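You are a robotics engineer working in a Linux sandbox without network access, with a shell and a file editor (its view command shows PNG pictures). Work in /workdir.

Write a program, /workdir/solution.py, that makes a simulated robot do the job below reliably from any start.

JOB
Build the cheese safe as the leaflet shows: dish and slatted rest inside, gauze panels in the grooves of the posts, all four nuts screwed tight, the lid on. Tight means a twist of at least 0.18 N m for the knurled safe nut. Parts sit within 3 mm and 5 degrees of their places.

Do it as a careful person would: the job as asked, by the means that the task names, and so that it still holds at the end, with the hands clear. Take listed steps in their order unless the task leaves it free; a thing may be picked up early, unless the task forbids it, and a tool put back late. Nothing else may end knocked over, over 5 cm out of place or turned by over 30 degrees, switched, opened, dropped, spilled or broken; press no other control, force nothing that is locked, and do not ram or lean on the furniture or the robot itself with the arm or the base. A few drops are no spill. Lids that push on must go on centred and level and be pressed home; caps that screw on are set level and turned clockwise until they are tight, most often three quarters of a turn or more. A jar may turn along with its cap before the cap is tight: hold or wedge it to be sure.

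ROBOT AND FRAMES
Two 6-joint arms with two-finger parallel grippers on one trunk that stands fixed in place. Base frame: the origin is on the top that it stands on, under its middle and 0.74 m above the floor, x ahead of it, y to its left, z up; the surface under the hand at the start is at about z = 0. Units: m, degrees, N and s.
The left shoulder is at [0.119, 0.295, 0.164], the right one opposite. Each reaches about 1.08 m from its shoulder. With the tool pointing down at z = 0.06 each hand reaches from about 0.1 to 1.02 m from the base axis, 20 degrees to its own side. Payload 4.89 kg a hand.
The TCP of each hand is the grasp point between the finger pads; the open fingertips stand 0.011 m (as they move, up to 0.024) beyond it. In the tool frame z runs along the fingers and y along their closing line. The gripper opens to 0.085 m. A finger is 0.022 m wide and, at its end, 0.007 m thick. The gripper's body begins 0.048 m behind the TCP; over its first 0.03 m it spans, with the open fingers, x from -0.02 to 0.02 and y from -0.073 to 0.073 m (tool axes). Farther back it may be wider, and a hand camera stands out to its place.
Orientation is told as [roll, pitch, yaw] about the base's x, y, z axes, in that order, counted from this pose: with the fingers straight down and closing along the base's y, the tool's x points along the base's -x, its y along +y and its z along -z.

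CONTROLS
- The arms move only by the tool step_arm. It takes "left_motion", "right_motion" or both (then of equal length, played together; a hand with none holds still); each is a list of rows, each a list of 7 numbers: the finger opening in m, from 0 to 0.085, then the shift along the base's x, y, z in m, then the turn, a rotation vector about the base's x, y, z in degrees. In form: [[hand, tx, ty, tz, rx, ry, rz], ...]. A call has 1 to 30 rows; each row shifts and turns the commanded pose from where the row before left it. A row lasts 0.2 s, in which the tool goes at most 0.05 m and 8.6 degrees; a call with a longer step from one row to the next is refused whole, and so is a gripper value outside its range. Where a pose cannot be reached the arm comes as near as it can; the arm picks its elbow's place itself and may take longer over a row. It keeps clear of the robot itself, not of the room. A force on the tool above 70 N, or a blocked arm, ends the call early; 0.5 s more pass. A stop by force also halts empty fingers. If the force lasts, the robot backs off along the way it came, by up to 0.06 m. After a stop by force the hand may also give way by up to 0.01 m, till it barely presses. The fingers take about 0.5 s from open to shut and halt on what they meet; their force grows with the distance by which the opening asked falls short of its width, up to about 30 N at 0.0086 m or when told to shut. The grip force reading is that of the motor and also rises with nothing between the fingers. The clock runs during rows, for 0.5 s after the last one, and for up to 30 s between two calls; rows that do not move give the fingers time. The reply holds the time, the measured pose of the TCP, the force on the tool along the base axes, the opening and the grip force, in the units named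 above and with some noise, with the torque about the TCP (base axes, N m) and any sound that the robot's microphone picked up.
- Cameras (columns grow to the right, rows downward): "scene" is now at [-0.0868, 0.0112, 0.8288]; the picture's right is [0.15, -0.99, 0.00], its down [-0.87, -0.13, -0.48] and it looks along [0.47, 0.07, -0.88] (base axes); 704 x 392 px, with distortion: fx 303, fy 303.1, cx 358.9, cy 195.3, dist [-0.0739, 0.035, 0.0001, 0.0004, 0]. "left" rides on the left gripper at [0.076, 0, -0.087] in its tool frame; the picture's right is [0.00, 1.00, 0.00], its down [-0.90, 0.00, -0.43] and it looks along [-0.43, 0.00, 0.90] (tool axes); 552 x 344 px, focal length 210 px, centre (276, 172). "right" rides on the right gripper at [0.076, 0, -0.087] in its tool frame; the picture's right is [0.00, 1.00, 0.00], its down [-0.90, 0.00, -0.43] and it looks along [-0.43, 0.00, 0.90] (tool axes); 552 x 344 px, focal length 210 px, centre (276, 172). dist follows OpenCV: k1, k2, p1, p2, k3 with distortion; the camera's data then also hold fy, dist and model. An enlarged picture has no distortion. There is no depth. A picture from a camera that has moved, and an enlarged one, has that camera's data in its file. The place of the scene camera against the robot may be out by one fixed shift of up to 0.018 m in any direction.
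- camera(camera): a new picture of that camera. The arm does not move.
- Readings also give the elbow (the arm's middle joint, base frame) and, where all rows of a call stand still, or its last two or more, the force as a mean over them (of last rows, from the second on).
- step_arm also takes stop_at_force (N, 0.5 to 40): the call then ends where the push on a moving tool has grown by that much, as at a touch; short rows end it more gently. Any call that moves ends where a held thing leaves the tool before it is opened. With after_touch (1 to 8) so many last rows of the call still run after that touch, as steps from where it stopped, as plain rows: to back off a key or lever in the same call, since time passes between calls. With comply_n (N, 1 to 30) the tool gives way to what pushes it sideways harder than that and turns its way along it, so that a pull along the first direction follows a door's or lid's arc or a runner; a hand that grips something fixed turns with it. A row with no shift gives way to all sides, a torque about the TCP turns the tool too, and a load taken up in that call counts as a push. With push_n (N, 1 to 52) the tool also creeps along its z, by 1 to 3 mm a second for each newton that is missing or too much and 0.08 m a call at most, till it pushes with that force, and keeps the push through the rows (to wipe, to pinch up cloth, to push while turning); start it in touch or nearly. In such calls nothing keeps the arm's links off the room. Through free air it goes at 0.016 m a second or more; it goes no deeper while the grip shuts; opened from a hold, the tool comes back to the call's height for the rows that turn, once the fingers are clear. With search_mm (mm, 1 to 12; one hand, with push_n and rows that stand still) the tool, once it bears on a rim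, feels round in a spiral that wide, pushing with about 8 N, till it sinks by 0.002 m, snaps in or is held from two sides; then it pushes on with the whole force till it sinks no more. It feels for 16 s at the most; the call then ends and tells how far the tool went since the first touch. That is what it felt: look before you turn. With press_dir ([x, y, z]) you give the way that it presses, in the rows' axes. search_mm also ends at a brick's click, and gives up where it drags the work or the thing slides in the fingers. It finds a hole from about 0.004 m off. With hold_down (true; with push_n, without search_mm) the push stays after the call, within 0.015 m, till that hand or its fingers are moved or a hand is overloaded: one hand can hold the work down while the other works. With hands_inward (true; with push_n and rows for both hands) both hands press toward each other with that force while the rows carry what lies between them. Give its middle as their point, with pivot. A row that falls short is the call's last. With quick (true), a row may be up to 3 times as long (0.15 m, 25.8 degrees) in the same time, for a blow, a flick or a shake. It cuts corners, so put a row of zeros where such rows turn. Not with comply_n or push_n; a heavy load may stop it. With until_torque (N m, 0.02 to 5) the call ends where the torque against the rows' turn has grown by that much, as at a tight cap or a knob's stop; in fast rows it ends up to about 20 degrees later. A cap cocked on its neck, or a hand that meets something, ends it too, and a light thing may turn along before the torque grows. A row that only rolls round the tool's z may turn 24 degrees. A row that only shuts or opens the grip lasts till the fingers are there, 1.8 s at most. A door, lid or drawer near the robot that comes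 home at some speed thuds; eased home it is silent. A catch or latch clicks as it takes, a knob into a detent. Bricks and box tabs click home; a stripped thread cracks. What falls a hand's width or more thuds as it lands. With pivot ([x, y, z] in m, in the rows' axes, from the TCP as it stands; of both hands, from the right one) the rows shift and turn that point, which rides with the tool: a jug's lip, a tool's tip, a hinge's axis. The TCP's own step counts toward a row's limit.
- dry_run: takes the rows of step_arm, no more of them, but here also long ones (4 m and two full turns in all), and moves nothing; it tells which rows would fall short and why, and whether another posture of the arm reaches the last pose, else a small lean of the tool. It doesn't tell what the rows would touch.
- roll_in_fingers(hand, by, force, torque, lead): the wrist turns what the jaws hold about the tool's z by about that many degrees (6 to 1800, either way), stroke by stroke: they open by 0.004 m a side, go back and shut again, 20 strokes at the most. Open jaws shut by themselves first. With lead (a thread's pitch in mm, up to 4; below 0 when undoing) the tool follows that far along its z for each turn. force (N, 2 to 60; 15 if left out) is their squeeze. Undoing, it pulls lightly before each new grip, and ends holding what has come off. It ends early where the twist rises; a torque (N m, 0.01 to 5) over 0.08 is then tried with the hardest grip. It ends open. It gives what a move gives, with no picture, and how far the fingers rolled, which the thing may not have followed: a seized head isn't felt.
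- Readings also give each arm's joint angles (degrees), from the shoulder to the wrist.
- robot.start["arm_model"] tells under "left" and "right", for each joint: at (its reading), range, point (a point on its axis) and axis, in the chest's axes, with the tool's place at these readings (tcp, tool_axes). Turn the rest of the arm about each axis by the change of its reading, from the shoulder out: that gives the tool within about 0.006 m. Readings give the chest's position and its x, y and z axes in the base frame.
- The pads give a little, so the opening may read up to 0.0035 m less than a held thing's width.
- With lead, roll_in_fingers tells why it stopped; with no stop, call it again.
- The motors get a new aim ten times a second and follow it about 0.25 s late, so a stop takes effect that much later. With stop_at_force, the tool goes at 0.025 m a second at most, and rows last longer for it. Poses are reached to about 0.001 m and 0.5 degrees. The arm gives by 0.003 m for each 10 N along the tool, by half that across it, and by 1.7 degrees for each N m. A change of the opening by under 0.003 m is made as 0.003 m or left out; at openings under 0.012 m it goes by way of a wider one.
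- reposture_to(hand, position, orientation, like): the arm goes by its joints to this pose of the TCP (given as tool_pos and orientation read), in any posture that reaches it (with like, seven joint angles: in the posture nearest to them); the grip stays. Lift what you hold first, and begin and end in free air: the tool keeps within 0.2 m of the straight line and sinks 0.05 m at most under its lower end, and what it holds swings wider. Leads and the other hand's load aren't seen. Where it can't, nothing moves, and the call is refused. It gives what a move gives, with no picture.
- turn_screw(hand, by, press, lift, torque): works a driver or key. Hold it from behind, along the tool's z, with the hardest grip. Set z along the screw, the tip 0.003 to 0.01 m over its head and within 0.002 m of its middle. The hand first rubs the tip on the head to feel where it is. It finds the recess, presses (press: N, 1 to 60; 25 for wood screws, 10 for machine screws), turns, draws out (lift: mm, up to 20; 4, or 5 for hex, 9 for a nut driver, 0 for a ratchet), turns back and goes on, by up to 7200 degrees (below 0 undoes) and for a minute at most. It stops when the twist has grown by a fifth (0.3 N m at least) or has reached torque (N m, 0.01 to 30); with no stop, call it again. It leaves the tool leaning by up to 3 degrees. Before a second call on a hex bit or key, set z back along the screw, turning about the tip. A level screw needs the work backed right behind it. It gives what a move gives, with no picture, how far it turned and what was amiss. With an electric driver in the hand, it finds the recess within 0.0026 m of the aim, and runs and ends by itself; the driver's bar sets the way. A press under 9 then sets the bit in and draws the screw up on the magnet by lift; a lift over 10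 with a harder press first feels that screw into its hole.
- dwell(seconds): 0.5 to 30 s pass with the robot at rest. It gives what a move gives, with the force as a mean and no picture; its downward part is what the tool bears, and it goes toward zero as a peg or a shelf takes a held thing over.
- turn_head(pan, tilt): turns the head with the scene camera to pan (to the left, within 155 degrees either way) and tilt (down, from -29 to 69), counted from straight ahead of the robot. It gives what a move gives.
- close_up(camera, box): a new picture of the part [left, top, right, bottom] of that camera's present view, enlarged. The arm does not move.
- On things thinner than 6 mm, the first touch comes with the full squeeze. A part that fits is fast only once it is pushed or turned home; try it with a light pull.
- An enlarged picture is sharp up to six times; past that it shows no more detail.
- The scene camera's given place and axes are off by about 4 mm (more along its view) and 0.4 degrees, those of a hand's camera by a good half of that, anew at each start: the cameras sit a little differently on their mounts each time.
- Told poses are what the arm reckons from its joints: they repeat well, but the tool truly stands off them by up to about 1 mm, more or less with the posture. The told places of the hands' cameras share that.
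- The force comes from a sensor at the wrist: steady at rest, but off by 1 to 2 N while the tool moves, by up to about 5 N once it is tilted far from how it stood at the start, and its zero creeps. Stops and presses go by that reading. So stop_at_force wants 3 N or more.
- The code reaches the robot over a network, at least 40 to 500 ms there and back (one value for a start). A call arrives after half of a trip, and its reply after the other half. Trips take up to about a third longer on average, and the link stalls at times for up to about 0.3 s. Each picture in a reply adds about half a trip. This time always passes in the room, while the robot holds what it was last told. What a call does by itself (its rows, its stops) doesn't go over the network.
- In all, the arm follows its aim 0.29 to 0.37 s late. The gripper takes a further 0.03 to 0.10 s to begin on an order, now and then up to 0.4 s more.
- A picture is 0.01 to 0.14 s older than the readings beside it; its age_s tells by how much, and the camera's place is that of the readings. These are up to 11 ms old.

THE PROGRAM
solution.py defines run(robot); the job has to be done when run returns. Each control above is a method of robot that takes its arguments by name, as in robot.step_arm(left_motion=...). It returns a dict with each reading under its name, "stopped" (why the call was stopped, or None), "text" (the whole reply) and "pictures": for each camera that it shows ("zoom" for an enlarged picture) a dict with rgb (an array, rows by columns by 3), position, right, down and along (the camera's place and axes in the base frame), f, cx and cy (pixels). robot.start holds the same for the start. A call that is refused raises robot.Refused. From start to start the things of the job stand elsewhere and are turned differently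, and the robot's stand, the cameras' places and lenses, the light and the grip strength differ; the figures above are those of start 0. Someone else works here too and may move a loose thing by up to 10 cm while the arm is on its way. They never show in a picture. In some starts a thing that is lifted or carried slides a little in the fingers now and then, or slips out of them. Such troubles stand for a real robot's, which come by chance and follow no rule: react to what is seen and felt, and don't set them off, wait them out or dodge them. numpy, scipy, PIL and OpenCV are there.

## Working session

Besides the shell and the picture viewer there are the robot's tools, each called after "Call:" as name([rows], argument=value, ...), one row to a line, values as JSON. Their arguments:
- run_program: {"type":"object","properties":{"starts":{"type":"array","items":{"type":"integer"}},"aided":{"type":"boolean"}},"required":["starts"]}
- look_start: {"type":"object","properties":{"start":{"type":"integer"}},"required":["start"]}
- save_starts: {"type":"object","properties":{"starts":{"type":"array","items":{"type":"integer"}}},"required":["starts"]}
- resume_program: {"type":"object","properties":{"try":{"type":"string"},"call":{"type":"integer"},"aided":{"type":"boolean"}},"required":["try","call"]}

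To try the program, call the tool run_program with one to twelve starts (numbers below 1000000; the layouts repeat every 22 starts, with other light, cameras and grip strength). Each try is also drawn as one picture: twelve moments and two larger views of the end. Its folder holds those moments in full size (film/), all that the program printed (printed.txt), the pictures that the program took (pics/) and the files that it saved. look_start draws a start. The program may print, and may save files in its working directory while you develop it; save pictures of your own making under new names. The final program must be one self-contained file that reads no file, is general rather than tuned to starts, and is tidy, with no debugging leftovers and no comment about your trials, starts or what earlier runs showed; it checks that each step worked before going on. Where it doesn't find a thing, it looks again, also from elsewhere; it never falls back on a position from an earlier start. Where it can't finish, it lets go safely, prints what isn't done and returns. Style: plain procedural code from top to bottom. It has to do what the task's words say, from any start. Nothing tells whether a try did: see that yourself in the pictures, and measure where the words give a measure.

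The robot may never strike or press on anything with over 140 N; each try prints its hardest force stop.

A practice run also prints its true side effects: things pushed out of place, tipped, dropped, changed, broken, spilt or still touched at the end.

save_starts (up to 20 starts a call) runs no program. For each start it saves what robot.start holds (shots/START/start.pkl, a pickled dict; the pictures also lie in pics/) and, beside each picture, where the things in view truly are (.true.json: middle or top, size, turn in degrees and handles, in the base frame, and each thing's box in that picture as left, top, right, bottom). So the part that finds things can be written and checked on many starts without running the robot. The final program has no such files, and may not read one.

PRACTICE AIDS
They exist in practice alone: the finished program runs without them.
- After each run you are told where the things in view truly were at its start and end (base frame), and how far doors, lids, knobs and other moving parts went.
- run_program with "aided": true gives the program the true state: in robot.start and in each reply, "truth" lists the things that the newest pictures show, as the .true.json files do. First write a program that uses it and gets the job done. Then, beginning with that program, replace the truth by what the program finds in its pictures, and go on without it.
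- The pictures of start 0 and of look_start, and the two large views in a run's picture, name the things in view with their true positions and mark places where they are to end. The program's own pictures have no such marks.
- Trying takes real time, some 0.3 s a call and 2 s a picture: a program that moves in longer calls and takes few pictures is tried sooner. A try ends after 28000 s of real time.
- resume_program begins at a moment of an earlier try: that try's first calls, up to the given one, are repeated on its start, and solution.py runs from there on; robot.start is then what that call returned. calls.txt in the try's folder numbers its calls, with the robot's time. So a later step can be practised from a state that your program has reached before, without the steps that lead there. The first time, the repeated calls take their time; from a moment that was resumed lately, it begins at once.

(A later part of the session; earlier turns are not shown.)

```bash
cd /workdir && cat src/c_arm.py
```

```text
# ---------------------------------------------------------------- the arms' shape and clearance

WRIST, OFFSET, UPPER, FORE, SHOULDER_Z = 0.2423, 0.134, 0.425, 0.392, 0.164
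ROLL_LIMIT, MARGIN = 171.0, 0.016
WATCH = {"left": (70, 60), "right": (-48, -60)}


def tip_reach(width):
    """How far the fingertips stand beyond the TCP at this opening."""
    return 0.0244 - 0.0572 * (1 - np.sqrt(1 - (width / 0.1144 - 0.087) ** 2))


def posture(hand, T):
    """Where the arm's joints stand for this tool pose, or None when it is out of reach."""
    side, foot = SIDE[hand], now["foot"][hand]
    wrist = T[:3, 3] - WRIST * T[:3, 2]
    span = np.hypot(*(wrist - foot)[:2])
    if span < OFFSET + 0.012:
        return None
    pan = np.arctan2(wrist[1] - foot[1], wrist[0] - foot[0]) + side * np.arcsin(OFFSET / span)
    out, across = np.array([np.cos(pan), np.sin(pan), 0]), np.array([-np.sin(pan), np.cos(pan), 0])
    link = np.cross(T[:3, 2], across)
    if np.linalg.norm(link) < 0.3:
        return None
    link = unit(link)
    heel = wrist - 0.1 * link
    r, h = (heel - foot) @ out, heel[2] - SHOULDER_Z
    reach = np.hypot(r, h)
    if not 0.15 < reach < 0.80:
        return None
    lift = np.arctan2(h, r) + np.arccos((UPPER ** 2 + reach ** 2 - FORE ** 2) / (2 * UPPER * reach))
    if not -15 < np.degrees(lift) < 170:
        return None
    shoulder = foot + SHOULDER_Z * Z
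    return {"pan": np.degrees(pan), "inward": -side * across, "shoulder": shoulder, "wrist": wrist, "heel": heel,
            "elbow": shoulder + UPPER * (np.cos(lift) * out + np.sin(lift) * Z),
            "roll": np.degrees(np.arctan2(-link @ T[:3, 1], -link @ T[:3, 0]))}


def beads(a, b, radius, count):
    """Spheres in a row, each as x, y, z and radius."""
    return np.c_[np.linspace(a, b, count), np.full(count, radius)]


def hand_spheres(width):
    tip, w = tip_reach(width), width / 2
    spheres = [beads((0, 0, -0.24), (0, 0, -0.12), 0.041, 6), beads((0, -0.02, -0.085), (0, 0.02, -0.085), 0.026, 3),
               beads((0, -0.008, -0.066), (0, 0.008, -0.066), 0.02, 2), beads((-0.045, 0, -0.103), (0.08, 0, -0.1), 0.021, 6)]
    for s in (-1, 1):
        for x in (-0.0075, 0, 0.0075):
            spheres.append(beads((x, s * (w + 0.0035), tip - 0.0035), (x, s * (w + 0.0035), tip - 0.009), 0.0037, 2))
        for x in (-0.005, 0.005):
            spheres.append(beads((x, s * (w + 0.0063), tip - 0.012), (x, s * (w + 0.0063), tip - 0.04), 0.0068, 5))
            spheres.append(beads((x, s * (w + 0.018), tip - 0.052), (x, s * (0.054 + 0.1 * w), -0.058 - 0.5 * w), 0.013, 4))
    return np.vstack(spheres)


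def moved(T, spheres):
    return np.c_[apply(T, spheres[:, :3]), spheres[:, 3]]


def arm_spheres(p):
    """The shoulder with the upper arm, and the rest of the arm up to the wrist."""
    s, e, n = p["shoulder"], p["elbow"], p["inward"]
    upper = [beads(s, s + 0.155 * n, 0.062, 7), beads(s + 0.138 * n, e + 0.138 * n, 0.052, 12),
             beads(s - 0.12 * Z, s - 0.04 * Z, 0.072, 3)]
    lower = [beads(e + 0.15 * n, e, 0.062, 4), beads(e, p["heel"] - 0.127 * n, 0.043, 12),
             beads(p["heel"] - 0.15 * n, p["heel"], 0.044, 5), beads(p["heel"], p["wrist"], 0.046, 4)]
    return np.vstack(upper), np.vstack(lower)


def part_spheres(kind):
    """Spheres that fill a part's solids."""
    spheres = []
    for solid in SHAPES[kind]["solids"]:
        radius = min(solid[3:6].min(), 0.012)
        half = solid[3:6] - radius
        axes = [np.linspace(-h, h, int(np.ceil(2 * h / 0.016)) + 1) for h in half]
        grid = np.stack(np.meshgrid(*axes), -1).reshape(-1, 3)
        if solid[6]:
            grid[:, :2] *= np.minimum(half[0] / (np.hypot(grid[:, :1], grid[:, 1:2]) + 1e-9), 1)
        spheres.append(np.c_[grid + solid[:3], np.full(len(grid), radius)])
    return np.vstack(spheres)


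def sphere_gap(a, b):
    return (np.linalg.norm(a[:, None, :3] - b[None, :, :3], axis=2) - a[:, 3:] - b[:, 3]).min()


def placed(solids, T):
    """Solids at a pose: their axes, middles, half sizes, and which of them are round."""
    return np.tile(T[:3, :3], (len(solids), 1, 1)), apply(T, solids[:, :3]), solids[:, 3:6], solids[:, 6] > 0


def joined(each):
    return [np.concatenate(column) for column in zip(placed(np.zeros((0, 7)), np.eye(4)), *each)]


def solids_of(names):
    return joined([placed(SHAPES[things[name]["kind"]]["solids"], things[name]["pose"]) for name in names])


def solid_gap(spheres, solids):
    axes, middle, half, is_round = solids
    if not len(middle):
        return 1.0
    local = np.abs((spheres[None, :, :3] - middle[:, None]) @ axes)
    local[is_round, :, 0] = np.hypot(local[is_round, :, 0], local[is_round, :, 1])
    local[is_round, :, 1] = -1
    out = local - half[:, None]
    return (np.linalg.norm(np.maximum(out, 0), axis=2) + np.minimum(out.max(2), 0) - spheres[:, 3]).min()


def clearance(hand, poses, width=None, ignore=(), load=True):
    """The least gap between the arm, with what it holds, and everything else, over these poses."""
    held = now["held"][hand]
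    solids = solids_of([n for n in things if n not in ignore and n not in [h and h["name"] for h in now["held"].values()]])
    mine = hand_spheres(now["width"][hand] if width is None else width)
    cargo = moved(held["pose"], part_spheres(things[held["name"]]["kind"])) if held and load else np.zeros((0, 4))
    other = OTHER[hand]
    others = moved(tool(other), hand_spheres(OPEN))
    if posture(other, tool(other)):
        others = np.vstack([others, *arm_spheres(posture(other, tool(other)))])
    least = 1.0
    for T in poses:
        p = posture(hand, T)
        if p is None or abs(p["roll"]) > ROLL_LIMIT:
            return -1.0
        upper, lower = arm_spheres(p)
        end = moved(T, np.vstack([mine, cargo]))
        everything = np.vstack([upper[:-3], lower, end])
        least = min(least, solid_gap(everything, solids), sphere_gap(end, upper) - 0.005,
                    sphere_gap(everything, others) - 0.02)
        if least < -0.02:
            break
    return least


# ---------------------------------------------------------------- moving

def take_in(reply):
    if "left_tool_pos" in reply:
        now["reply"] = reply
        for hand, held in now["held"].items():
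            if held:
                things[held["name"]]["pose"] = tool(hand) @ held["pose"]
    return reply


def tool(hand):
    reply = now["reply"]
    R = Rotation.from_euler("xyz", reply[hand + "_orientation"], degrees=True).as_matrix()
    return pose(reply[hand + "_tool_pos"], R @ DOWN)


def opening(hand):
    return now["reply"][hand + "_grip_width"]


def force(hand):
    return np.array(now["reply"][hand + "_force"])


def is_holding(hand):
    held = now["held"][hand]
    return held is not None and abs(opening(hand) + 0.0008 - held["width"]) < 0.0035


def rows_for(hand, poses):
    """The rows that take the tool through these poses, from where it stands."""
    return [[now["grip"][hand], *(B[:3, 3] - A[:3, 3]).tolist(), *turn_vector(B[:3, :3] @ A[:3, :3].T).tolist()]
            for A, B in zip([tool(hand)] + poses, poses)]


def send(hand, poses, still=2, **options):
    """Plays the poses as rows. Returns False when the call was stopped."""
    rows = rows_for(hand, poses) + [[now["grip"][hand], 0, 0, 0, 0, 0, 0]] * still
    for first in range(0, len(rows), 30):
        stopped = take_in(now["robot"].step_arm(**{hand + "_motion": rows[first:first + 30]}, **options))["stopped"]
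        if now["held"][hand] and not is_holding(hand):
            name, now["held"][hand] = now["held"][hand]["name"], None
            log("SLIP", name, state(hand), stopped and stopped[:60], now["reply"].get("sound"))
            raise Trouble("the %s slipped out of the fingers" % name)
        if stopped:
            log("STOP", stopped[:90] if "as was asked" in stopped else "HARD " + stopped, state(hand), now["reply"].get("sound") or "")
            return False
    return True


def paced(curve, step, angle, ease=True):
    """Poses along a curve on 0 to 1, at most this far apart, with a soft start and end."""
    marks = np.linspace(0, 1, 13)
    probes = [curve(t) for t in marks]
    cost = [max(d / step, a / angle, 1e-9) for d, a in (apart(A, B) for A, B in zip(probes, probes[1:]))]
    total = np.r_[0, np.cumsum(cost)]
    count = int(np.ceil(total[-1]))
    weights = [0.5] + [1.0] * (count - 1) + [0.5] if ease and total[-1] > 0.5 else [1.0] * count
    return [curve(t) for t in np.interp(np.cumsum(weights) / sum(weights) * total[-1], total, marks)]


def line(A, B, step=0.04, angle=7.5, ease=True):
    spin = turn_vector(B[:3, :3] @ A[:3, :3].T)
    return paced(lambda t: pose(A[:3, 3] + t * (B[:3, 3] - A[:3, 3]), turn(t * spin) @ A[:3, :3]), step, angle, ease)


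def arc(hand, A, B):
    """The way from A to B round the arm's foot, turning the hand the way that its last joint allows."""
    foot, ends = now["foot"][hand], []
    for T in (A, B):
        p = posture(hand, T)
        if p is None:
            return None
        upright = swing(T[:3, 2], -Z) @ T[:3, :3] @ DOWN
        guess = p["pan"] + p["roll"]
        yaw = guess + wrap(yaw_of(upright) - guess)
        x, y, _ = p["wrist"] - foot
        ends.append(np.r_[np.hypot(x, y), np.arctan2(y, x), T[2, 3], yaw, turn_vector(turn(-yaw * Z) @ T[:3, :3] @ DOWN)])

    def curve(t):
        v = ends[0] + t * (ends[1] - ends[0])
        R = turn(v[3] * Z) @ turn(v[4:]) @ DOWN
        place = foot + v[0] * np.array([np.cos(v[1]), np.sin(v[1]), 0]) + WRIST * R[:, 2]
        return pose((place[0], place[1], v[2]), R)
    return paced(curve, 0.045, 8.2)


def shortfall(hand, way, ends, enough):
    """By how much a way misses its margin; near a cramped end the margin is no wider than the room there."""
    worst, least = 0.0, min([0.009] + [room - 0.002 for _, room in ends])
    halves = [pose((P[:3, 3] + Q[:3, 3]) / 2, turn(turn_vector(Q[:3, :3] @ P[:3, :3].T) / 2) @ P[:3, :3]) for P, Q in zip(way, way[1:])]
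    for T in way[::-1] + halves:
        margin = min([MARGIN] + [room - 0.002 + 0.25 * np.hypot(*(T - end)[:2, 3]) for end, room in ends])
        room = clearance(hand, [T])
        worst = max(worst, margin - room if room > least else 1.0)
        if worst > enough:
            break
    return worst


def route(hand, goal, start=None):
    """The lowest clear way to the goal: up, across and down. None when there is none."""
    start = tool(hand) if start is None else start
    ends = [(T, clearance(hand, [T])) for T in (start, goal)]
    if ends[1][1] < 0:
        return None
    low = min(start[2, 3], goal[2, 3])
    heights = [(start[2, 3], goal[2, 3])] + [(max(z, start[2, 3]), max(z, goal[2, 3])) for z in np.arange(low + 0.04, 0.5, 0.04)]
    best = (MARGIN, None)
    for za, zb in heights:
        A, B = raised(start, za - start[2, 3]), raised(goal, zb - goal[2, 3])
        across = arc(hand, A, B)
        if across is not None:
            way = (line(start, A) if za > start[2, 3] else []) + across + (line(B, goal) if zb > goal[2, 3] else [])
            best = min(best, (shortfall(hand, [start] + way, ends, best[0]), way), key=lambda b: b[0])
            if best[0] <= 0:
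                break
    return best[1]


def detour(hand, goal):
    """A way to the goal through a pose in the open, for where there is no plain one. None when there is none."""
    for pan, (reach, height) in itertools.product((0, -25, 25), ((0.42, 0.3), (0.34, 0.16))):
        between = pose(now["foot"][hand] + turn(pan * Z) @ (reach, -SIDE[hand] * OFFSET, height), pointing(pan))
        second = route(hand, goal, between)
        first = second and route(hand, between)
        if first:
            return first + second
    return None


def is_taken(hand, way):
    """Whether the robot itself would take this way to its end."""
    way = way[::-1][::len(way) // 28 + 1][::-1]
    return "fall short" not in now["robot"].dry_run(**{hand + "_motion": rows_for(hand, way)})["text"]


def travel(hand, goal, way=None):
    way = way or route(hand, goal) or detour(hand, goal)
    if way is None:
        raise Trouble("the %s arm has no clear way" % hand)
    arrived = send(hand, way)
    distance, angle = apart(tool(hand), goal)
    if not arrived or distance > 0.006 or angle > 2.5:
        raise Trouble("the %s arm did not arrive" % hand)


def creep(hand, goal, step=0.001, limit=4.0):
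    """Moves in a straight line. Returns False where the tool touched something on the way."""
    return send(hand, line(tool(hand), goal, step, 1.0, ease=False), stop_at_force=limit)


def lift_clear(hand):
    """Raises the hand, and what it holds, straight up until it is free of everything."""
    heights = np.arange(0.035, 0.2, 0.02)
    rise = next((h for h in heights if clearance(hand, [raised(tool(hand), h)]) > 0.002), heights[0])
    creep(hand, raised(tool(hand), rise), 0.005, 15.0)


def straighten(hand):
    """Brings an arm that stands with its shoulder or elbow turned over into the posture that all ways are planned for."""
    for pan, reach, height in itertools.product((0, 25, -25, 50), (0.36, 0.26), (0.42, 0.5)):
        p = posture(hand, tool(hand))
        if p and np.linalg.norm(p["elbow"] - now["reply"][hand + "_elbow"]) < 0.1:
            return
        place = now["foot"][hand] + turn(pan * Z) @ (reach, -SIDE[hand] * OFFSET, height)
        like = [-SIDE[hand] * pan, 0, 0, 90, 90, 90, -SIDE[hand] * pan]
        try:
            take_in(now["robot"].reposture_to(hand=hand, position=place.tolist(), orientation=[0, 0, 0], like=like))
        except now["robot"].Refused:
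            continue
    raise Trouble("the %s arm stands turned over" % hand)


def site():
    """The free ground between the trays, where both arms reach all of the safe."""
    return np.array([0.41, (things["rack"]["pose"][1, 3] + things["tray"]["pose"][1, 3]) / 2, 0])


def park(hand):
    """Takes an arm out of the other's way; where it can, so that its camera watches the site from the side."""
    goals = [viewpoint(site() + 0.15 * Z, 0.44, yaw, 52) for yaw in WATCH[hand]]
    goals += [pose((0.5, site()[1] + SIDE[hand] * aside, 0.37), DOWN) for aside in (0.4, 0.35, 0.3, 0.25, 0.2, 0.15)]
    for goal in goals:
        way = clearance(hand, [goal]) > 0.015 and route(hand, goal)
        if way and is_taken(hand, way):
            return travel(hand, goal, way)


def work_with(hand):
    if now["working"] != hand:
        park(OTHER[hand])
        now["working"] = hand


def set_grip(hand, width):
    now["grip"][hand] = float(np.clip(width, 0, OPEN))
    send(hand, [], still=1)
    now["width"][hand] = opening(hand)


def begin(robot):
    things.clear()
    SHAPES["safe"] = SHAPES["base"]
    now.clear()
    now.update(robot=robot, reply=robot.start, held=dict.fromkeys(HANDS), grip=dict.fromkeys(HANDS, OPEN),
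               width=dict.fromkeys(HANDS, OPEN), mount={hand: np.eye(4) for hand in HANDS}, built={}, working=None)
    now["first seen"] = {}
    chest = np.array(robot.start["chest position"]) * (1, 1, 0)
    now["foot"] = {hand: chest + robot.start["arm_model"][hand]["point"][0] for hand in HANDS}
    note("mast", "mast", pose(chest - 0.02 * X))
    note("table", "table", np.eye(4))
```

```bash
cd /workdir && cat src/d_see.py
```

```text
# ---------------------------------------------------------------- pictures

CAMERA = pose((0.0755, 0, -0.0872), np.c_[(0, 1, 0), (-0.9026, 0, -0.4305), (-0.4305, 0, 0.9026)])
FOCAL, COLUMNS, ROWS = 210.3, 552, 344

# Colours as log brightness, log red over green and log green over blue, counted from the table's: middle and spread.
COLOURS = {
    "wood": ((-0.60, 0.24, 0.26), (0.60, 0.08, 0.14)),
    "green": ((-0.50, -0.22, 0.13), (0.65, 0.08, 0.13)),
    "white": ((-0.15, -0.02, -0.06), (0.40, 0.07, 0.09)),
    "brass": ((-1.05, 0.24, 0.68), (0.80, 0.15, 0.19)),
    "blue": ((-1.00, -0.65, -0.60), (0.80, 0.35, 0.28)),
}


def hand_solids():
    """Boxes round the fingers and the bodies of both grippers, as they stand."""
    each = []
    for hand in HANDS:
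        w, tip = opening(hand) / 2, tip_reach(opening(hand))
        rows = [box(0, 0, 0.022, 0.042, -0.11, -0.047), cylinder(0, 0, 0.04, -0.28, -0.11)]
        for s in (-1, 1):
            rows += [box(0, s * (w + 0.0035), 0.012, 0.0043, tip - 0.04, tip + 0.001),
                     box(0, s * (w + 0.0065), 0.0095, 0.0075, tip - 0.04, tip - 0.004),
                     box(0, s * (w + 0.015), 0.017, 0.018, tip - 0.062, tip - 0.036),
                     box(0, s * (w / 2 + 0.036), 0.021, w / 2 + 0.03, -0.1, tip - 0.052)]
        each.append(placed(np.array(rows), tool(hand)))
    return joined(each)


def as_picture(hand, shot):
    return {"hand": hand, "told": pose(shot["position"], np.c_[shot["right"], shot["down"], shot["along"]]),
            "f": shot["f"], "centre": np.array([shot["cx"], shot["cy"]]) - 0.5, "hands": hand_solids(),
            "log": np.log(shot["rgb"].astype(np.float32) + 8), "blurred": {}}


def picture(hand, points=None, most=5.0):
    """A new picture from a hand's camera, enlarged as far as it still shows these points."""
    if points is not None:
        local = apply(inverse(tool(hand) @ CAMERA @ now["mount"][hand]), points)
        size = np.array([COLUMNS, ROWS])
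        uv = np.clip(FOCAL * local[:, :2] / np.maximum(local[:, 2:], 0.02) + size / 2, 0, size)
        half = size / 2 * max(((uv.max(0) - uv.min(0)) / size).max(), 1 / most)
        if half[0] < 0.45 * COLUMNS:
            middle = np.clip((uv.max(0) + uv.min(0)) / 2, half, size - half)
            frame = [int(round(v)) for v in (*(middle - half), *(middle + half))]
            return as_picture(hand, now["robot"].close_up(camera=hand, box=frame)["pictures"]["zoom"])
    return as_picture(hand, now["robot"].camera(camera=hand)["pictures"][hand])


def bounds(kind, T, margin):
    """The corners of a box round a part."""
    solids = SHAPES[kind]["solids"]
    low, high = (solids[:, :3] - solids[:, 3:6]).min(0) - margin, (solids[:, :3] + solids[:, 3:6]).max(0) + margin
    return apply(T, np.stack(np.meshgrid(*np.c_[low, high]), -1).reshape(-1, 3))


def middle_of(kind, T):
    return bounds(kind, T, 0).mean(0)


def size_of(kind):
    """The radius of a sphere round a part."""
    return np.linalg.norm(SHAPES[kind]["points"] - middle_of(kind, np.eye(4)), axis=1).max()


def viewpoint(target, distance, yaw, lean, above=0.25):
    """The tool pose from which the camera has the target at this distance, clear of the fingers."""
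    R = pointing(yaw, lean)
    return pose(target - R @ apply(CAMERA, distance * unit([0, -above, 1])), R)


def camera_of(pic):
    return pic["told"] @ now["mount"][pic["hand"]]


def project(pic, points):
    local = apply(inverse(camera_of(pic)), points)
    return pic["f"] * local[..., :2] / np.maximum(local[..., 2:], 1e-3) + pic["centre"]


def on_plane(pic, uv, z):
    """The points at height z that these pixels show."""
    C = camera_of(pic)
    uv = (np.asarray(uv, float) - pic["centre"]) / pic["f"]
    rays = np.concatenate([uv, np.ones_like(uv[..., :1])], -1) @ C[:3, :3].T
    return C[:3, 3] + rays * ((z - C[2, 3]) / np.minimum(rays[..., 2:], -1e-3))


def in_frame(uv, margin=2):
    return (uv[..., 0] > margin) & (uv[..., 0] < COLUMNS - 1 - margin) & (uv[..., 1] > margin) & (uv[..., 1] < ROWS - 1 - margin)


def sample(image, uv):
    return cv2.remap(image, uv.astype(np.float32), None, cv2.INTER_LINEAR, borderMode=cv2.BORDER_REPLICATE)


def blurred(pic, sigma):
    if sigma not in pic["blurred"]:
        pic["blurred"][sigma] = cv2.GaussianBlur(pic["log"], (0, 0), sigma)
    return pic["blurred"][sigma]


def first_hit(eye, points, solids):
    """For each point, the share of the way to it at which a ray from the eye first meets a solid; 1 where it meets none."""
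    axes, middle, half, is_round = solids
    half = (half - 0.0006)[:, None]
    origin = (eye - middle)[:, None] @ axes
    ray = (points - eye)[None] @ axes + 1e-12
    near, far = np.minimum((-half - origin) / ray, (half - origin) / ray), np.maximum((-half - origin) / ray, (half - origin) / ray)
    a, b = (ray[..., :2] ** 2).sum(2), (ray[..., :2] * origin[..., :2]).sum(2)
    root = b * b - a * ((origin[..., :2] ** 2).sum(2) - half[..., 0] ** 2)
    near[is_round, :, 0] = np.where(root > 0, (-b - np.sqrt(np.abs(root))) / a, 9)[is_round]
    far[is_round, :, 0] = ((-b + np.sqrt(np.abs(root))) / a)[is_round]
    near, far = near.max(2), far.min(2)
    return np.where((near < far) & (far > 0), near, 1.0).min(0, initial=1.0)


def hidden(eye, points, solids):
    """Which of these points the solids hide from the eye."""
    return first_hit(eye, points, solids) < 1


def obstacles(ignore):
    """The solids that may hide something."""
    return solids_of([name for name in things if name not in ignore and len(SHAPES[things[name]["kind"]]["points"])])


def in_sight(kind, T, pic, others, points):
    """Which points of a part are in the picture and not hidden by the part itself, the fingers or the others."""
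    seen = in_frame(project(pic, points), 4)
    for solids in (placed(SHAPES[kind]["solids"], T), pic["hands"], others):
        seen[seen] = ~hidden(camera_of(pic)[:3, 3], points[seen], solids)
    return seen


# ---------------------------------------------------------------- fitting a part's edges

def edges_in_view(kind, T, pic, others, keep=None):
    """The edge points of a part that this picture can show, and for each the direction across its edge."""
    model, eye = SHAPES[kind], camera_of(pic)[:3, 3]
    points, tangents = [model["points"]], [model["tangents"]]
    for x, y, radius, z0, z1 in model["barrels"]:
        to_eye = (apply(inverse(T), eye) - (x, y, 0)) * (1, 1, 0)
        lean = radius / max(np.linalg.norm(to_eye), radius * 1.01)
        heights = np.linspace(z0, z1, int(np.clip((z1 - z0) / 0.002, 3, 12)))
        for s in (-1, 1):
            rim = (x, y, 0) + radius * (lean * unit(to_eye) + s * np.sqrt(1 - lean ** 2) * np.cross(Z, unit(to_eye)))
            points.append(rim + heights[:, None] * Z)
            tangents.append(np.tile(Z, (len(heights), 1)))
    points, tangents = np.vstack(points), np.vstack(tangents)
    if keep is not None:
        points, tangents = points[keep(points)], tangents[keep(points)]
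    points, tangents = apply(T, points), tangents @ T[:3, :3].T
    across = np.cross(unit(points - eye), tangents)
    seen = in_sight(kind, T, pic, others, points) & (np.linalg.norm(across, axis=1) > 0.12)
    return points[seen], unit(across[seen])


def edge_profiles(pic, points, across, reach):
    """How strong an edge the picture shows at each offset from each point; also the offsets and a pixel's size."""
    eye = camera_of(pic)
    pixel = np.median((points - eye[:3, 3]) @ eye[:3, 2]) / pic["f"]
    sigma = 0.8 if reach < 14 * pixel else 1.6
    step = max(0.6 * sigma * pixel, reach / 45)
    count = int(np.ceil(max(reach, 3 * pixel) / step)) + 2
    offsets = np.arange(-count, count + 1) * step
    along = np.cross(across, unit(points - eye[:3, 3]))
    line_points = points[:, None] + offsets[None, :, None] * across[:, None]
    colour = sum(sample(blurred(pic, sigma), project(pic, line_points + k * pixel * along[:, None])) for k in (-1.5, 0, 1.5)) / 3
    slope = np.gradient(colour, axis=1) * (sigma + 0.8) * pixel / step
    brightness = slope.mean(2, keepdims=True)
    strength = np.sqrt(brightness[..., 0] ** 2 + 2 * ((slope - brightness) ** 2).sum(2))
    return strength * in_frame(project(pic, line_points)), offsets, pixel


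def edge_peaks(strength, offsets, count=4):
    """The clearest few edges on each profile: their offsets, and weights from 0 to 1."""
    before, here, after = strength[:, :-2], strength[:, 1:-1], strength[:, 2:]
    floor = np.percentile(strength, 30, axis=1)[:, None]
    height = np.where((here > before) & (here >= after), np.maximum(here - floor, 0), 0)
    where = offsets[1:-1] + 0.5 * (offsets[1] - offsets[0]) * (before - after) / np.minimum(before + after - 2 * here, -1e-9)
    best = np.argsort(-height, axis=1)[:, :count]
    height, where = np.take_along_axis(height, best, 1), np.take_along_axis(where, best, 1)
    return np.where(height > 0, where, 1.0), height ** 2 / (height ** 2 + 0.04 ** 2) * np.sqrt(height / (height[:, :1] + 1e-9))


def nudged(T, step, pivot):
    """The pose after a small shift and turn (radians) about the pivot."""
    R = Rotation.from_rotvec(step[3:6]).as_matrix()
    return pose(pivot + step[:3] + R @ (T[:3, 3] - pivot), R @ T[:3, :3])


def fit(kind, T, pics, slack, about=None, axes=None, ignore=(), keep=None, calibrate=False):
    """Fits a part's edges to the pictures. Returns its pose and the share of its edges that were found.

    slack says how far the first guess may be off: three shifts and three turns, along the given axes and about the
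    given point. With calibrate, the camera's seat on its hand is fitted too.
    """
    others = obstacles(ignore)
    pivot = middle_of(kind, T) if about is None else np.array(about)
    spread = np.kron(np.eye(2), np.eye(3) if axes is None else axes) * np.r_[slack[:3], np.radians(slack[3:])]
    spread = np.block([[spread, np.zeros((6, 6))],
                       [np.zeros((6, 6)), np.diag([0.003] * 3 + [0.006] * 3) * (1 if calibrate else 1e-4)]])
    hand, total, share = pics[0]["hand"], np.zeros(12), 0.0
    chance = np.random.default_rng(0)
    for stage, reach in enumerate((None, 0.005, 0.0025, 0.0015, 0.0015)):
        views = []
        for pic in pics:
            points, across = edges_in_view(kind, T, pic, others, keep)
            if len(points) >= 8:
                C = camera_of(pic)
                effect = np.c_[across, np.cross(points - pivot, across), -across @ C[:3, :3],
                               -np.cross(points - C[:3, 3], across) @ C[:3, :3]] @ spread
                views.append((pic, points, across, effect))
        if not views:
            return T, 0.0
        effect = np.vstack([view[3] for view in views])
        if stage == 0:
            reach = min(2.2 * np.percentile(np.linalg.norm(effect, axis=1), 90), 0.02)
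            step = best_guess(views, reach, chance) if reach > 0.003 else np.zeros(12)
        else:
            profiles = [edge_profiles(pic, points, across, reach) for pic, points, across, _ in views]
            peaks = [edge_peaks(strength, offsets) for strength, offsets, _ in profiles]
            where, weight = np.vstack([p[0] for p in peaks]), np.vstack([p[1] for p in peaks])
            pixel = np.concatenate([np.full(len(p[0]), p[2]) for p in profiles])
            tolerance = np.hypot(reach / 5, 0.6 * pixel)[:, None]
            step = np.zeros(12)
            for _ in range(6):
                match = weight * np.exp(-0.5 * ((where - (effect @ step)[:, None]) / tolerance) ** 2)
                belief = match / (match.sum(1, keepdims=True) + 0.15) / (3 * tolerance) ** 2
                step = np.linalg.solve(effect.T @ (belief.sum(1)[:, None] * effect) + np.eye(12),
                                       effect.T @ (belief * where).sum(1) - total)
            share = found_share(match.max(1), effect[:, :6])
        total += step
        T = nudged(T, spread[:6, :6] @ step[:6], pivot)
        pivot = pivot + spread[:3, :6] @ step[:6]
        if calibrate:
            now["mount"][hand] = now["mount"][hand] @ nudged(np.eye(4), spread[6:, 6:] @ step[6:], np.zeros(3))
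    return T, share


def found_share(found, effect):
    """The share of the edges that were found, marked down where those that fix one direction are missing."""
    floor = 4e-6 * np.eye(6)
    weakest = np.linalg.eigvals(np.linalg.solve(effect.T @ effect + floor, effect.T @ (found[:, None] * effect) + found.mean() * floor))
    now["weak"] = "%.2f %.2f %d" % (found.mean(), weakest.real.min(), len(found))  # dev
    return np.sqrt(found.mean() * max(weakest.real.min(), 0))


def best_guess(views, reach, chance):
    """Of many small changes of a pose, the one that lays most edge points on edges of the pictures."""
    tables = []
    for pic, points, across, effect in views:
        pick = slice(None, None, 1 + len(points) * len(views) // 260)
        strength, offsets, _ = edge_profiles(pic, points[pick], across[pick], reach)
        strength = np.maximum(strength - np.percentile(strength, 40, axis=1)[:, None], 0)
        tables.append((strength ** 2 / (strength ** 2 + 0.05 ** 2), offsets, effect[pick]))
    guesses = np.zeros((1, 12))
    for scatter, blur in ((1.0, 0.0012), (0.35, 0.0007), (0.12, 0.0004), (0.05, 0.0003)):
        guesses = np.vstack([guesses, guesses[chance.integers(len(guesses), size=2500)] + scatter * chance.normal(size=(2500, 12))])
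        score, count = 0.0, 0
        for table, offsets, effect in tables:
            step = offsets[1] - offsets[0]
            table = cv2.GaussianBlur(table.astype(np.float32), (0, 1), blur / step)
            index = np.clip(np.round((guesses @ effect.T - offsets[0]) / step).astype(int), 0, len(offsets) - 1)
            score, count = score + table[np.arange(len(table)), index].sum(1), count + len(table)
        guesses = guesses[np.argsort(-(score / count - 0.003 * (guesses ** 2).sum(1)))[:25]]
    return guesses[0]


# ---------------------------------------------------------------- finding a part on the table

def tints(pic):
    """The picture's colours, counted from the table's."""
    if "tints" not in pic:
        log = blurred(pic, 0.8)
        tint = np.dstack([log.mean(2), log[..., 0] - log[..., 1], log[..., 1] - log[..., 2]])
        if pic["f"] < 1.05 * FOCAL:
            places = on_plane(pic, np.dstack(np.meshgrid(np.arange(0, COLUMNS, 4), np.arange(0, ROWS, 4))), 0)
            near = tint[::4, ::4][(np.abs(places[..., 0] - 0.33) < 0.33) & (np.abs(places[..., 1] - 0.05) < 0.65)]
            warm = near[(near[:, 1] > 0.02) & (near[:, 2] > 0.04) & (near[:, 2] < 0.45)]
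            if len(warm) > 800:
                now["table", pic["hand"]] = np.median(warm[warm[:, 0] > np.percentile(warm[:, 0], 55)], axis=0)
        pic["tints"] = tint - np.float32(now.get(("table", pic["hand"]), (5.0, 0.17, 0.22)))
    return pic["tints"]


def likeness(pic, colour):
    middle, spread = COLOURS[colour]
    return np.exp(-0.5 * (((tints(pic) - middle) / spread) ** 2).sum(2)).astype(np.float32)


def depths(pic, solids):
    """For each pixel, how far ahead of the camera it meets these solids, up to a metre."""
    coarse = np.dstack(np.meshgrid(np.arange(2, COLUMNS, 4), np.arange(2, ROWS, 4)))
    ends = apply(camera_of(pic), np.dstack([(coarse - pic["centre"]) / pic["f"], np.ones(coarse.shape[:2])]))
    return cv2.resize(np.float32([first_hit(camera_of(pic)[:3, 3], row, solids) for row in ends]), (COLUMNS, ROWS))


def ground_grid(pic, area, z, cell):
    """Points of a level grid over the area, where they lie in the picture, and which of them it shows."""
    xs, ys = np.arange(area[0], area[1], cell), np.arange(area[2], area[3], cell)
    points = np.dstack([*np.meshgrid(xs, ys, indexing="ij"), np.full((len(xs), len(ys)), z)])
    uv = project(pic, points)
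    return points, uv, in_frame(uv) & (sample(depths(pic, pic["hands"]), uv) > 0.9)


def search(kind, pic, area, resting, yaws, count=3):
    """The likeliest poses of a part that rests in the area (x from, x to, y from, y to), from one picture."""
    model = SHAPES[kind]
    points, tangents = apply(resting, model["points"]), model["tangents"] @ resting[:3, :3].T
    face = apply(resting, model["faces"])
    top = face[:, 2].max()
    face = face[face[:, 2] > top - 0.001][:40]
    level = np.flatnonzero((np.abs(tangents[:, 2]) < 0.3) & (np.abs(points[:, 2] - top) < 0.002))
    pick = level[np.linspace(0, len(level) - 1, min(len(level), 90)).astype(int)]
    points, tangents = points[pick], tangents[pick]
    radius = np.hypot(points[:, 0], points[:, 1]).max()
    cell = np.clip(radius / 45, 0.001, 0.003)
    pad = int(radius / cell) + 3
    grid, uv, shown = ground_grid(pic, np.array(area) + np.array([-1, 1, -1, 1]) * pad * cell, top, cell)
    flat = cv2.GaussianBlur(sample(blurred(pic, 0.8), uv), (0, 0), 0.7)
    gx, gy = np.gradient(flat, axis=(0, 1))
    slopes = [np.linalg.norm(gx * np.cos(a) + gy * np.sin(a), axis=2) for a in np.radians(np.arange(12) * 15)]
    edges = []
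    for k in range(12):
        strength = np.maximum(slopes[k] - slopes[k - 6], 0) * shown
        edges.append(cv2.GaussianBlur(np.float32(strength / (strength + 0.05)), (0, 0), 0.9))
    paint = np.float32(sample(likeness(pic, model["colour"]), uv) * shown)
    size = np.array(shown.shape) - 2 * pad

    def gathered(maps, offsets):
        return sum(m[pad + i:pad + i + size[0], pad + j:pad + j + size[1]] for m, (i, j) in zip(maps, offsets)) / len(offsets)

    best, best_yaw = np.zeros(size, np.float32), np.zeros(size)
    for yaw in yaws:
        R = turn(yaw * Z)
        sector = np.round((np.degrees(np.arctan2(tangents[:, 1], tangents[:, 0])) + yaw + 90) / 15).astype(int) % 12
        score = gathered([edges[k] for k in sector], np.round((points @ R.T)[:, :2] / cell).astype(int))
        score = score * (0.1 + gathered([paint] * len(face), np.round((face @ R.T)[:, :2] / cell).astype(int)))
        best_yaw[score > best] = yaw
        best = np.maximum(best, score)
    found = []
    for _ in range(count):
        i, j = np.unravel_index(best.argmax(), best.shape)
        found.append(pose(grid[pad + i, pad + j] * (1, 1, 0), yaw=best_yaw[i, j]) @ resting)
        cv2.circle(best, (int(j), int(i)), int(0.015 / cell), 0, -1)
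    return found


def colour_share(kind, T, pic, ignore=()):
    """How much of the part's faces has its colour in the picture."""
    points = apply(T, SHAPES[kind]["faces"])
    points = points[in_sight(kind, T, pic, obstacles(ignore), points)]
    if len(points) < 5:
        return 0.0
    return np.mean(sample(likeness(pic, SHAPES[kind]["colour"]), project(pic, points)[None]) > 0.08)



# ---------------------------------------------------------------- finding a part that may lie any way up

LOOKS = Rotation.random(300, random_state=0).as_matrix()[:, 0]
LANDINGS = np.array([turn(vector) for vector in (0 * X, 180 * X, 90 * X, -90 * X, 90 * Y, -90 * Y)])


def probes(kind):
    """A few of a part's edge points with their tangents and of its face points, and from which directions each shows."""
    model = SHAPES[kind]
    pick, knurls = np.linspace(0, len(model["points"]) - 1, 70).astype(int), np.reshape(model.get("knurls", []), (-1, 3))
    points, body = np.vstack([model["points"][pick], knurls, model["faces"][:50]]), placed(model["solids"], np.eye(4))
    tangents = np.vstack([model["tangents"][pick], np.tile(Z, (len(knurls), 1))])
    shows = np.array([~hidden(look, points, body) for look in LOOKS])
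    return np.float32(points - middle_of(kind, np.eye(4))), np.float32(tangents), shows


def same_colour(colour, ignore):
    """The solids of the known parts that have this colour."""
    parts = [(thing["kind"], thing["pose"]) for name, thing in things.items() if name not in (*ignore, "safe")]
    if "safe" in things and "safe" not in ignore:
        parts += [(kind, things["safe"]["pose"] @ T) for kind, T in [("base", np.eye(4)), *now["built"].values()]]
    return joined([placed(SHAPES[kind]["solids"], T) for kind, T in parts if SHAPES[kind]["colour"] == colour])


def clues(pic, colour, depth, novel, blur):
    """For each pixel: the direction of the edges near it as a doubled angle, the part's colour, and the known depth.

    Edges and colour count less where they are not novel, as a known part of that colour stands there.
    """
    gy, gx = np.gradient(blurred(pic, max(0.8, blur / 3)), axis=(0, 1))
    xx, yy, xy = (cv2.GaussianBlur((a * b).sum(2), (0, 0), blur) for a, b in ((gx, gx), (gy, gy), (gx, gy)))
    strength = (xx + yy + 0.004 / blur ** 2) / (0.6 + 0.4 * novel)
    paint = cv2.GaussianBlur(np.float32(likeness(pic, colour) > 0.08) * (1 + novel), (0, 0), blur)
    return np.float32(np.dstack([(yy - xx) / strength, -2 * xy / strength, paint - 1, depth]))


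def agreement(marks, turns, middles, pic, maps):
    """How well a picture bears out each of many poses of a part."""
    points, tangents, shows = marks
    C, edges = camera_of(pic), len(tangents)
    R, t = np.float32(C[:3, :3].T @ turns), np.float32(apply(inverse(C), middles))
    local = R @ points.T + t[:, :, None]
    rays = local[:, :2] / np.maximum(local[:, 2:], 0.02)
    found = sample(maps, pic["f"] * rays.transpose(0, 2, 1) + pic["centre"])
    seen = shows[(-(t[:, None] @ R)[:, 0] @ LOOKS.T).argmax(1)] & (local[:, 2] < found[..., 3] - 0.002)
    seen &= in_frame(pic["f"] * rays.transpose(0, 2, 1) + pic["centre"])
    along = R @ tangents.T
    u, v = (along[:, :2] - rays[..., :edges] * along[:, 2:]).transpose(1, 0, 2)
    match = (found[:, :edges, 0] * (u * u - v * v) + found[:, :edges, 1] * 2 * u * v) / (u * u + v * v + 0.05)
    return (((match - 0.15) * seen[:, :edges]).sum(1) / (seen[:, :edges].sum(1) + 0.3 * edges)
            + 0.4 * (found[:, edges:, 2] * seen[:, edges:]).sum(1) / (seen[:, edges:].sum(1) + 15))


def hunt(kind, pics, place, radius, ignore):
    """The likeliest few poses of a part that lies near a place, any way up, on the table or on the known things."""
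    marks, colour, chance = probes(kind), SHAPES[kind]["colour"], np.random.default_rng(0)
    solids = solids_of([name for name in things if name not in ignore and things[name]["kind"] != "cloth"])
    known = [np.minimum(depths(pic, solids), np.where(depths(pic, pic["hands"]) < 0.9, 0, 1)) for pic in pics]
    novel = [cv2.erode(np.float32(depths(pic, same_colour(colour, ignore)) > 0.99), np.ones((5, 5))) for pic in pics]
    across = np.arange(-radius - 0.12, radius + 0.12, 0.005)
    ground = np.dstack([*np.meshgrid(place[0] + across, place[1] + across), np.zeros((len(across), len(across)))])
    floor = np.float32([100 * (1 - first_hit(place * (1, 1, 0) + 100 * Z, row, solids)) for row in ground])
    size, number = size_of(kind), 30000
    lean = chance.normal(size=(number, 3)) * (1, 1, 0) * chance.choice((2, 8, 30), (number, 1))
    turns = turn(chance.uniform(0, 360, (number, 1)) * Z) @ turn(lean) @ LANDINGS[chance.integers(6, size=number)]
    middles = place + chance.uniform(-radius, radius, (number, 3))
    for stage, blur in enumerate((0.006, 0.006, 0.004, 0.004, 0.0025, 0.0025, 0.0015, 0.0015, 0.001)):
        blur = min(blur, size / 5)
        if stage:
            parent = np.r_[np.arange(len(turns)), chance.integers(len(turns), size=5000)]
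            scatter = blur * chance.uniform(0.2, 1.5, (len(parent), 1)) * (np.arange(len(parent)) >= len(turns))[:, None]
            turns = turn(np.degrees(1.3 * scatter / size) * chance.normal(size=(len(parent), 3))) @ turns[parent]
            middles = middles[parent] + scatter * chance.normal(size=(len(parent), 3))
        spots = (turns @ marks[0].T).transpose(0, 2, 1)
        resting = (sample(floor, (spots[..., :2] + middles[:, None, :2] - place[:2] - across[0]) / 0.005) - spots[..., 2])
        middles[:, 2] = np.clip(middles[:, 2], np.percentile(resting, 90, axis=1) - 0.004, resting.max(1) + 0.01)
        score = 0
        for pic, depth, new in zip(pics, known, novel):
            maps = clues(pic, colour, depth, new, max(blur * pic["f"] / np.linalg.norm(camera_of(pic)[:3, 3] - place), 1.0))
            score = score + agreement(marks, turns, middles, pic, maps)
        alike = distinct(score, np.c_[middles, size * turns[:, :, 2]], 1.5 * blur + 0.002, 240 // (stage + 1))
        best = np.union1d(alike, distinct(score, middles, 0.025, 30 // (stage + 1) + 3))
        turns, middles, score = turns[best], middles[best], score[best]
    now["hunt"] = score[distinct(score, middles, 0.025, 3)] / len(pics)  # dev
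    return [pose(middles[k], turns[k]) @ pose(-middle_of(kind, np.eye(4))) for k in distinct(score, middles, 0.025, 3)]


def distinct(score, features, gap, count):
    """The numbers of the best poses, leaving out those whose features are close to a better one's."""
    order, best = np.argsort(-score)[:6000], []
    while len(order) and len(best) < count:
        best.append(order[0])
        order = order[np.linalg.norm(features[order] - features[order[0]], axis=1) > gap]
    return best
```

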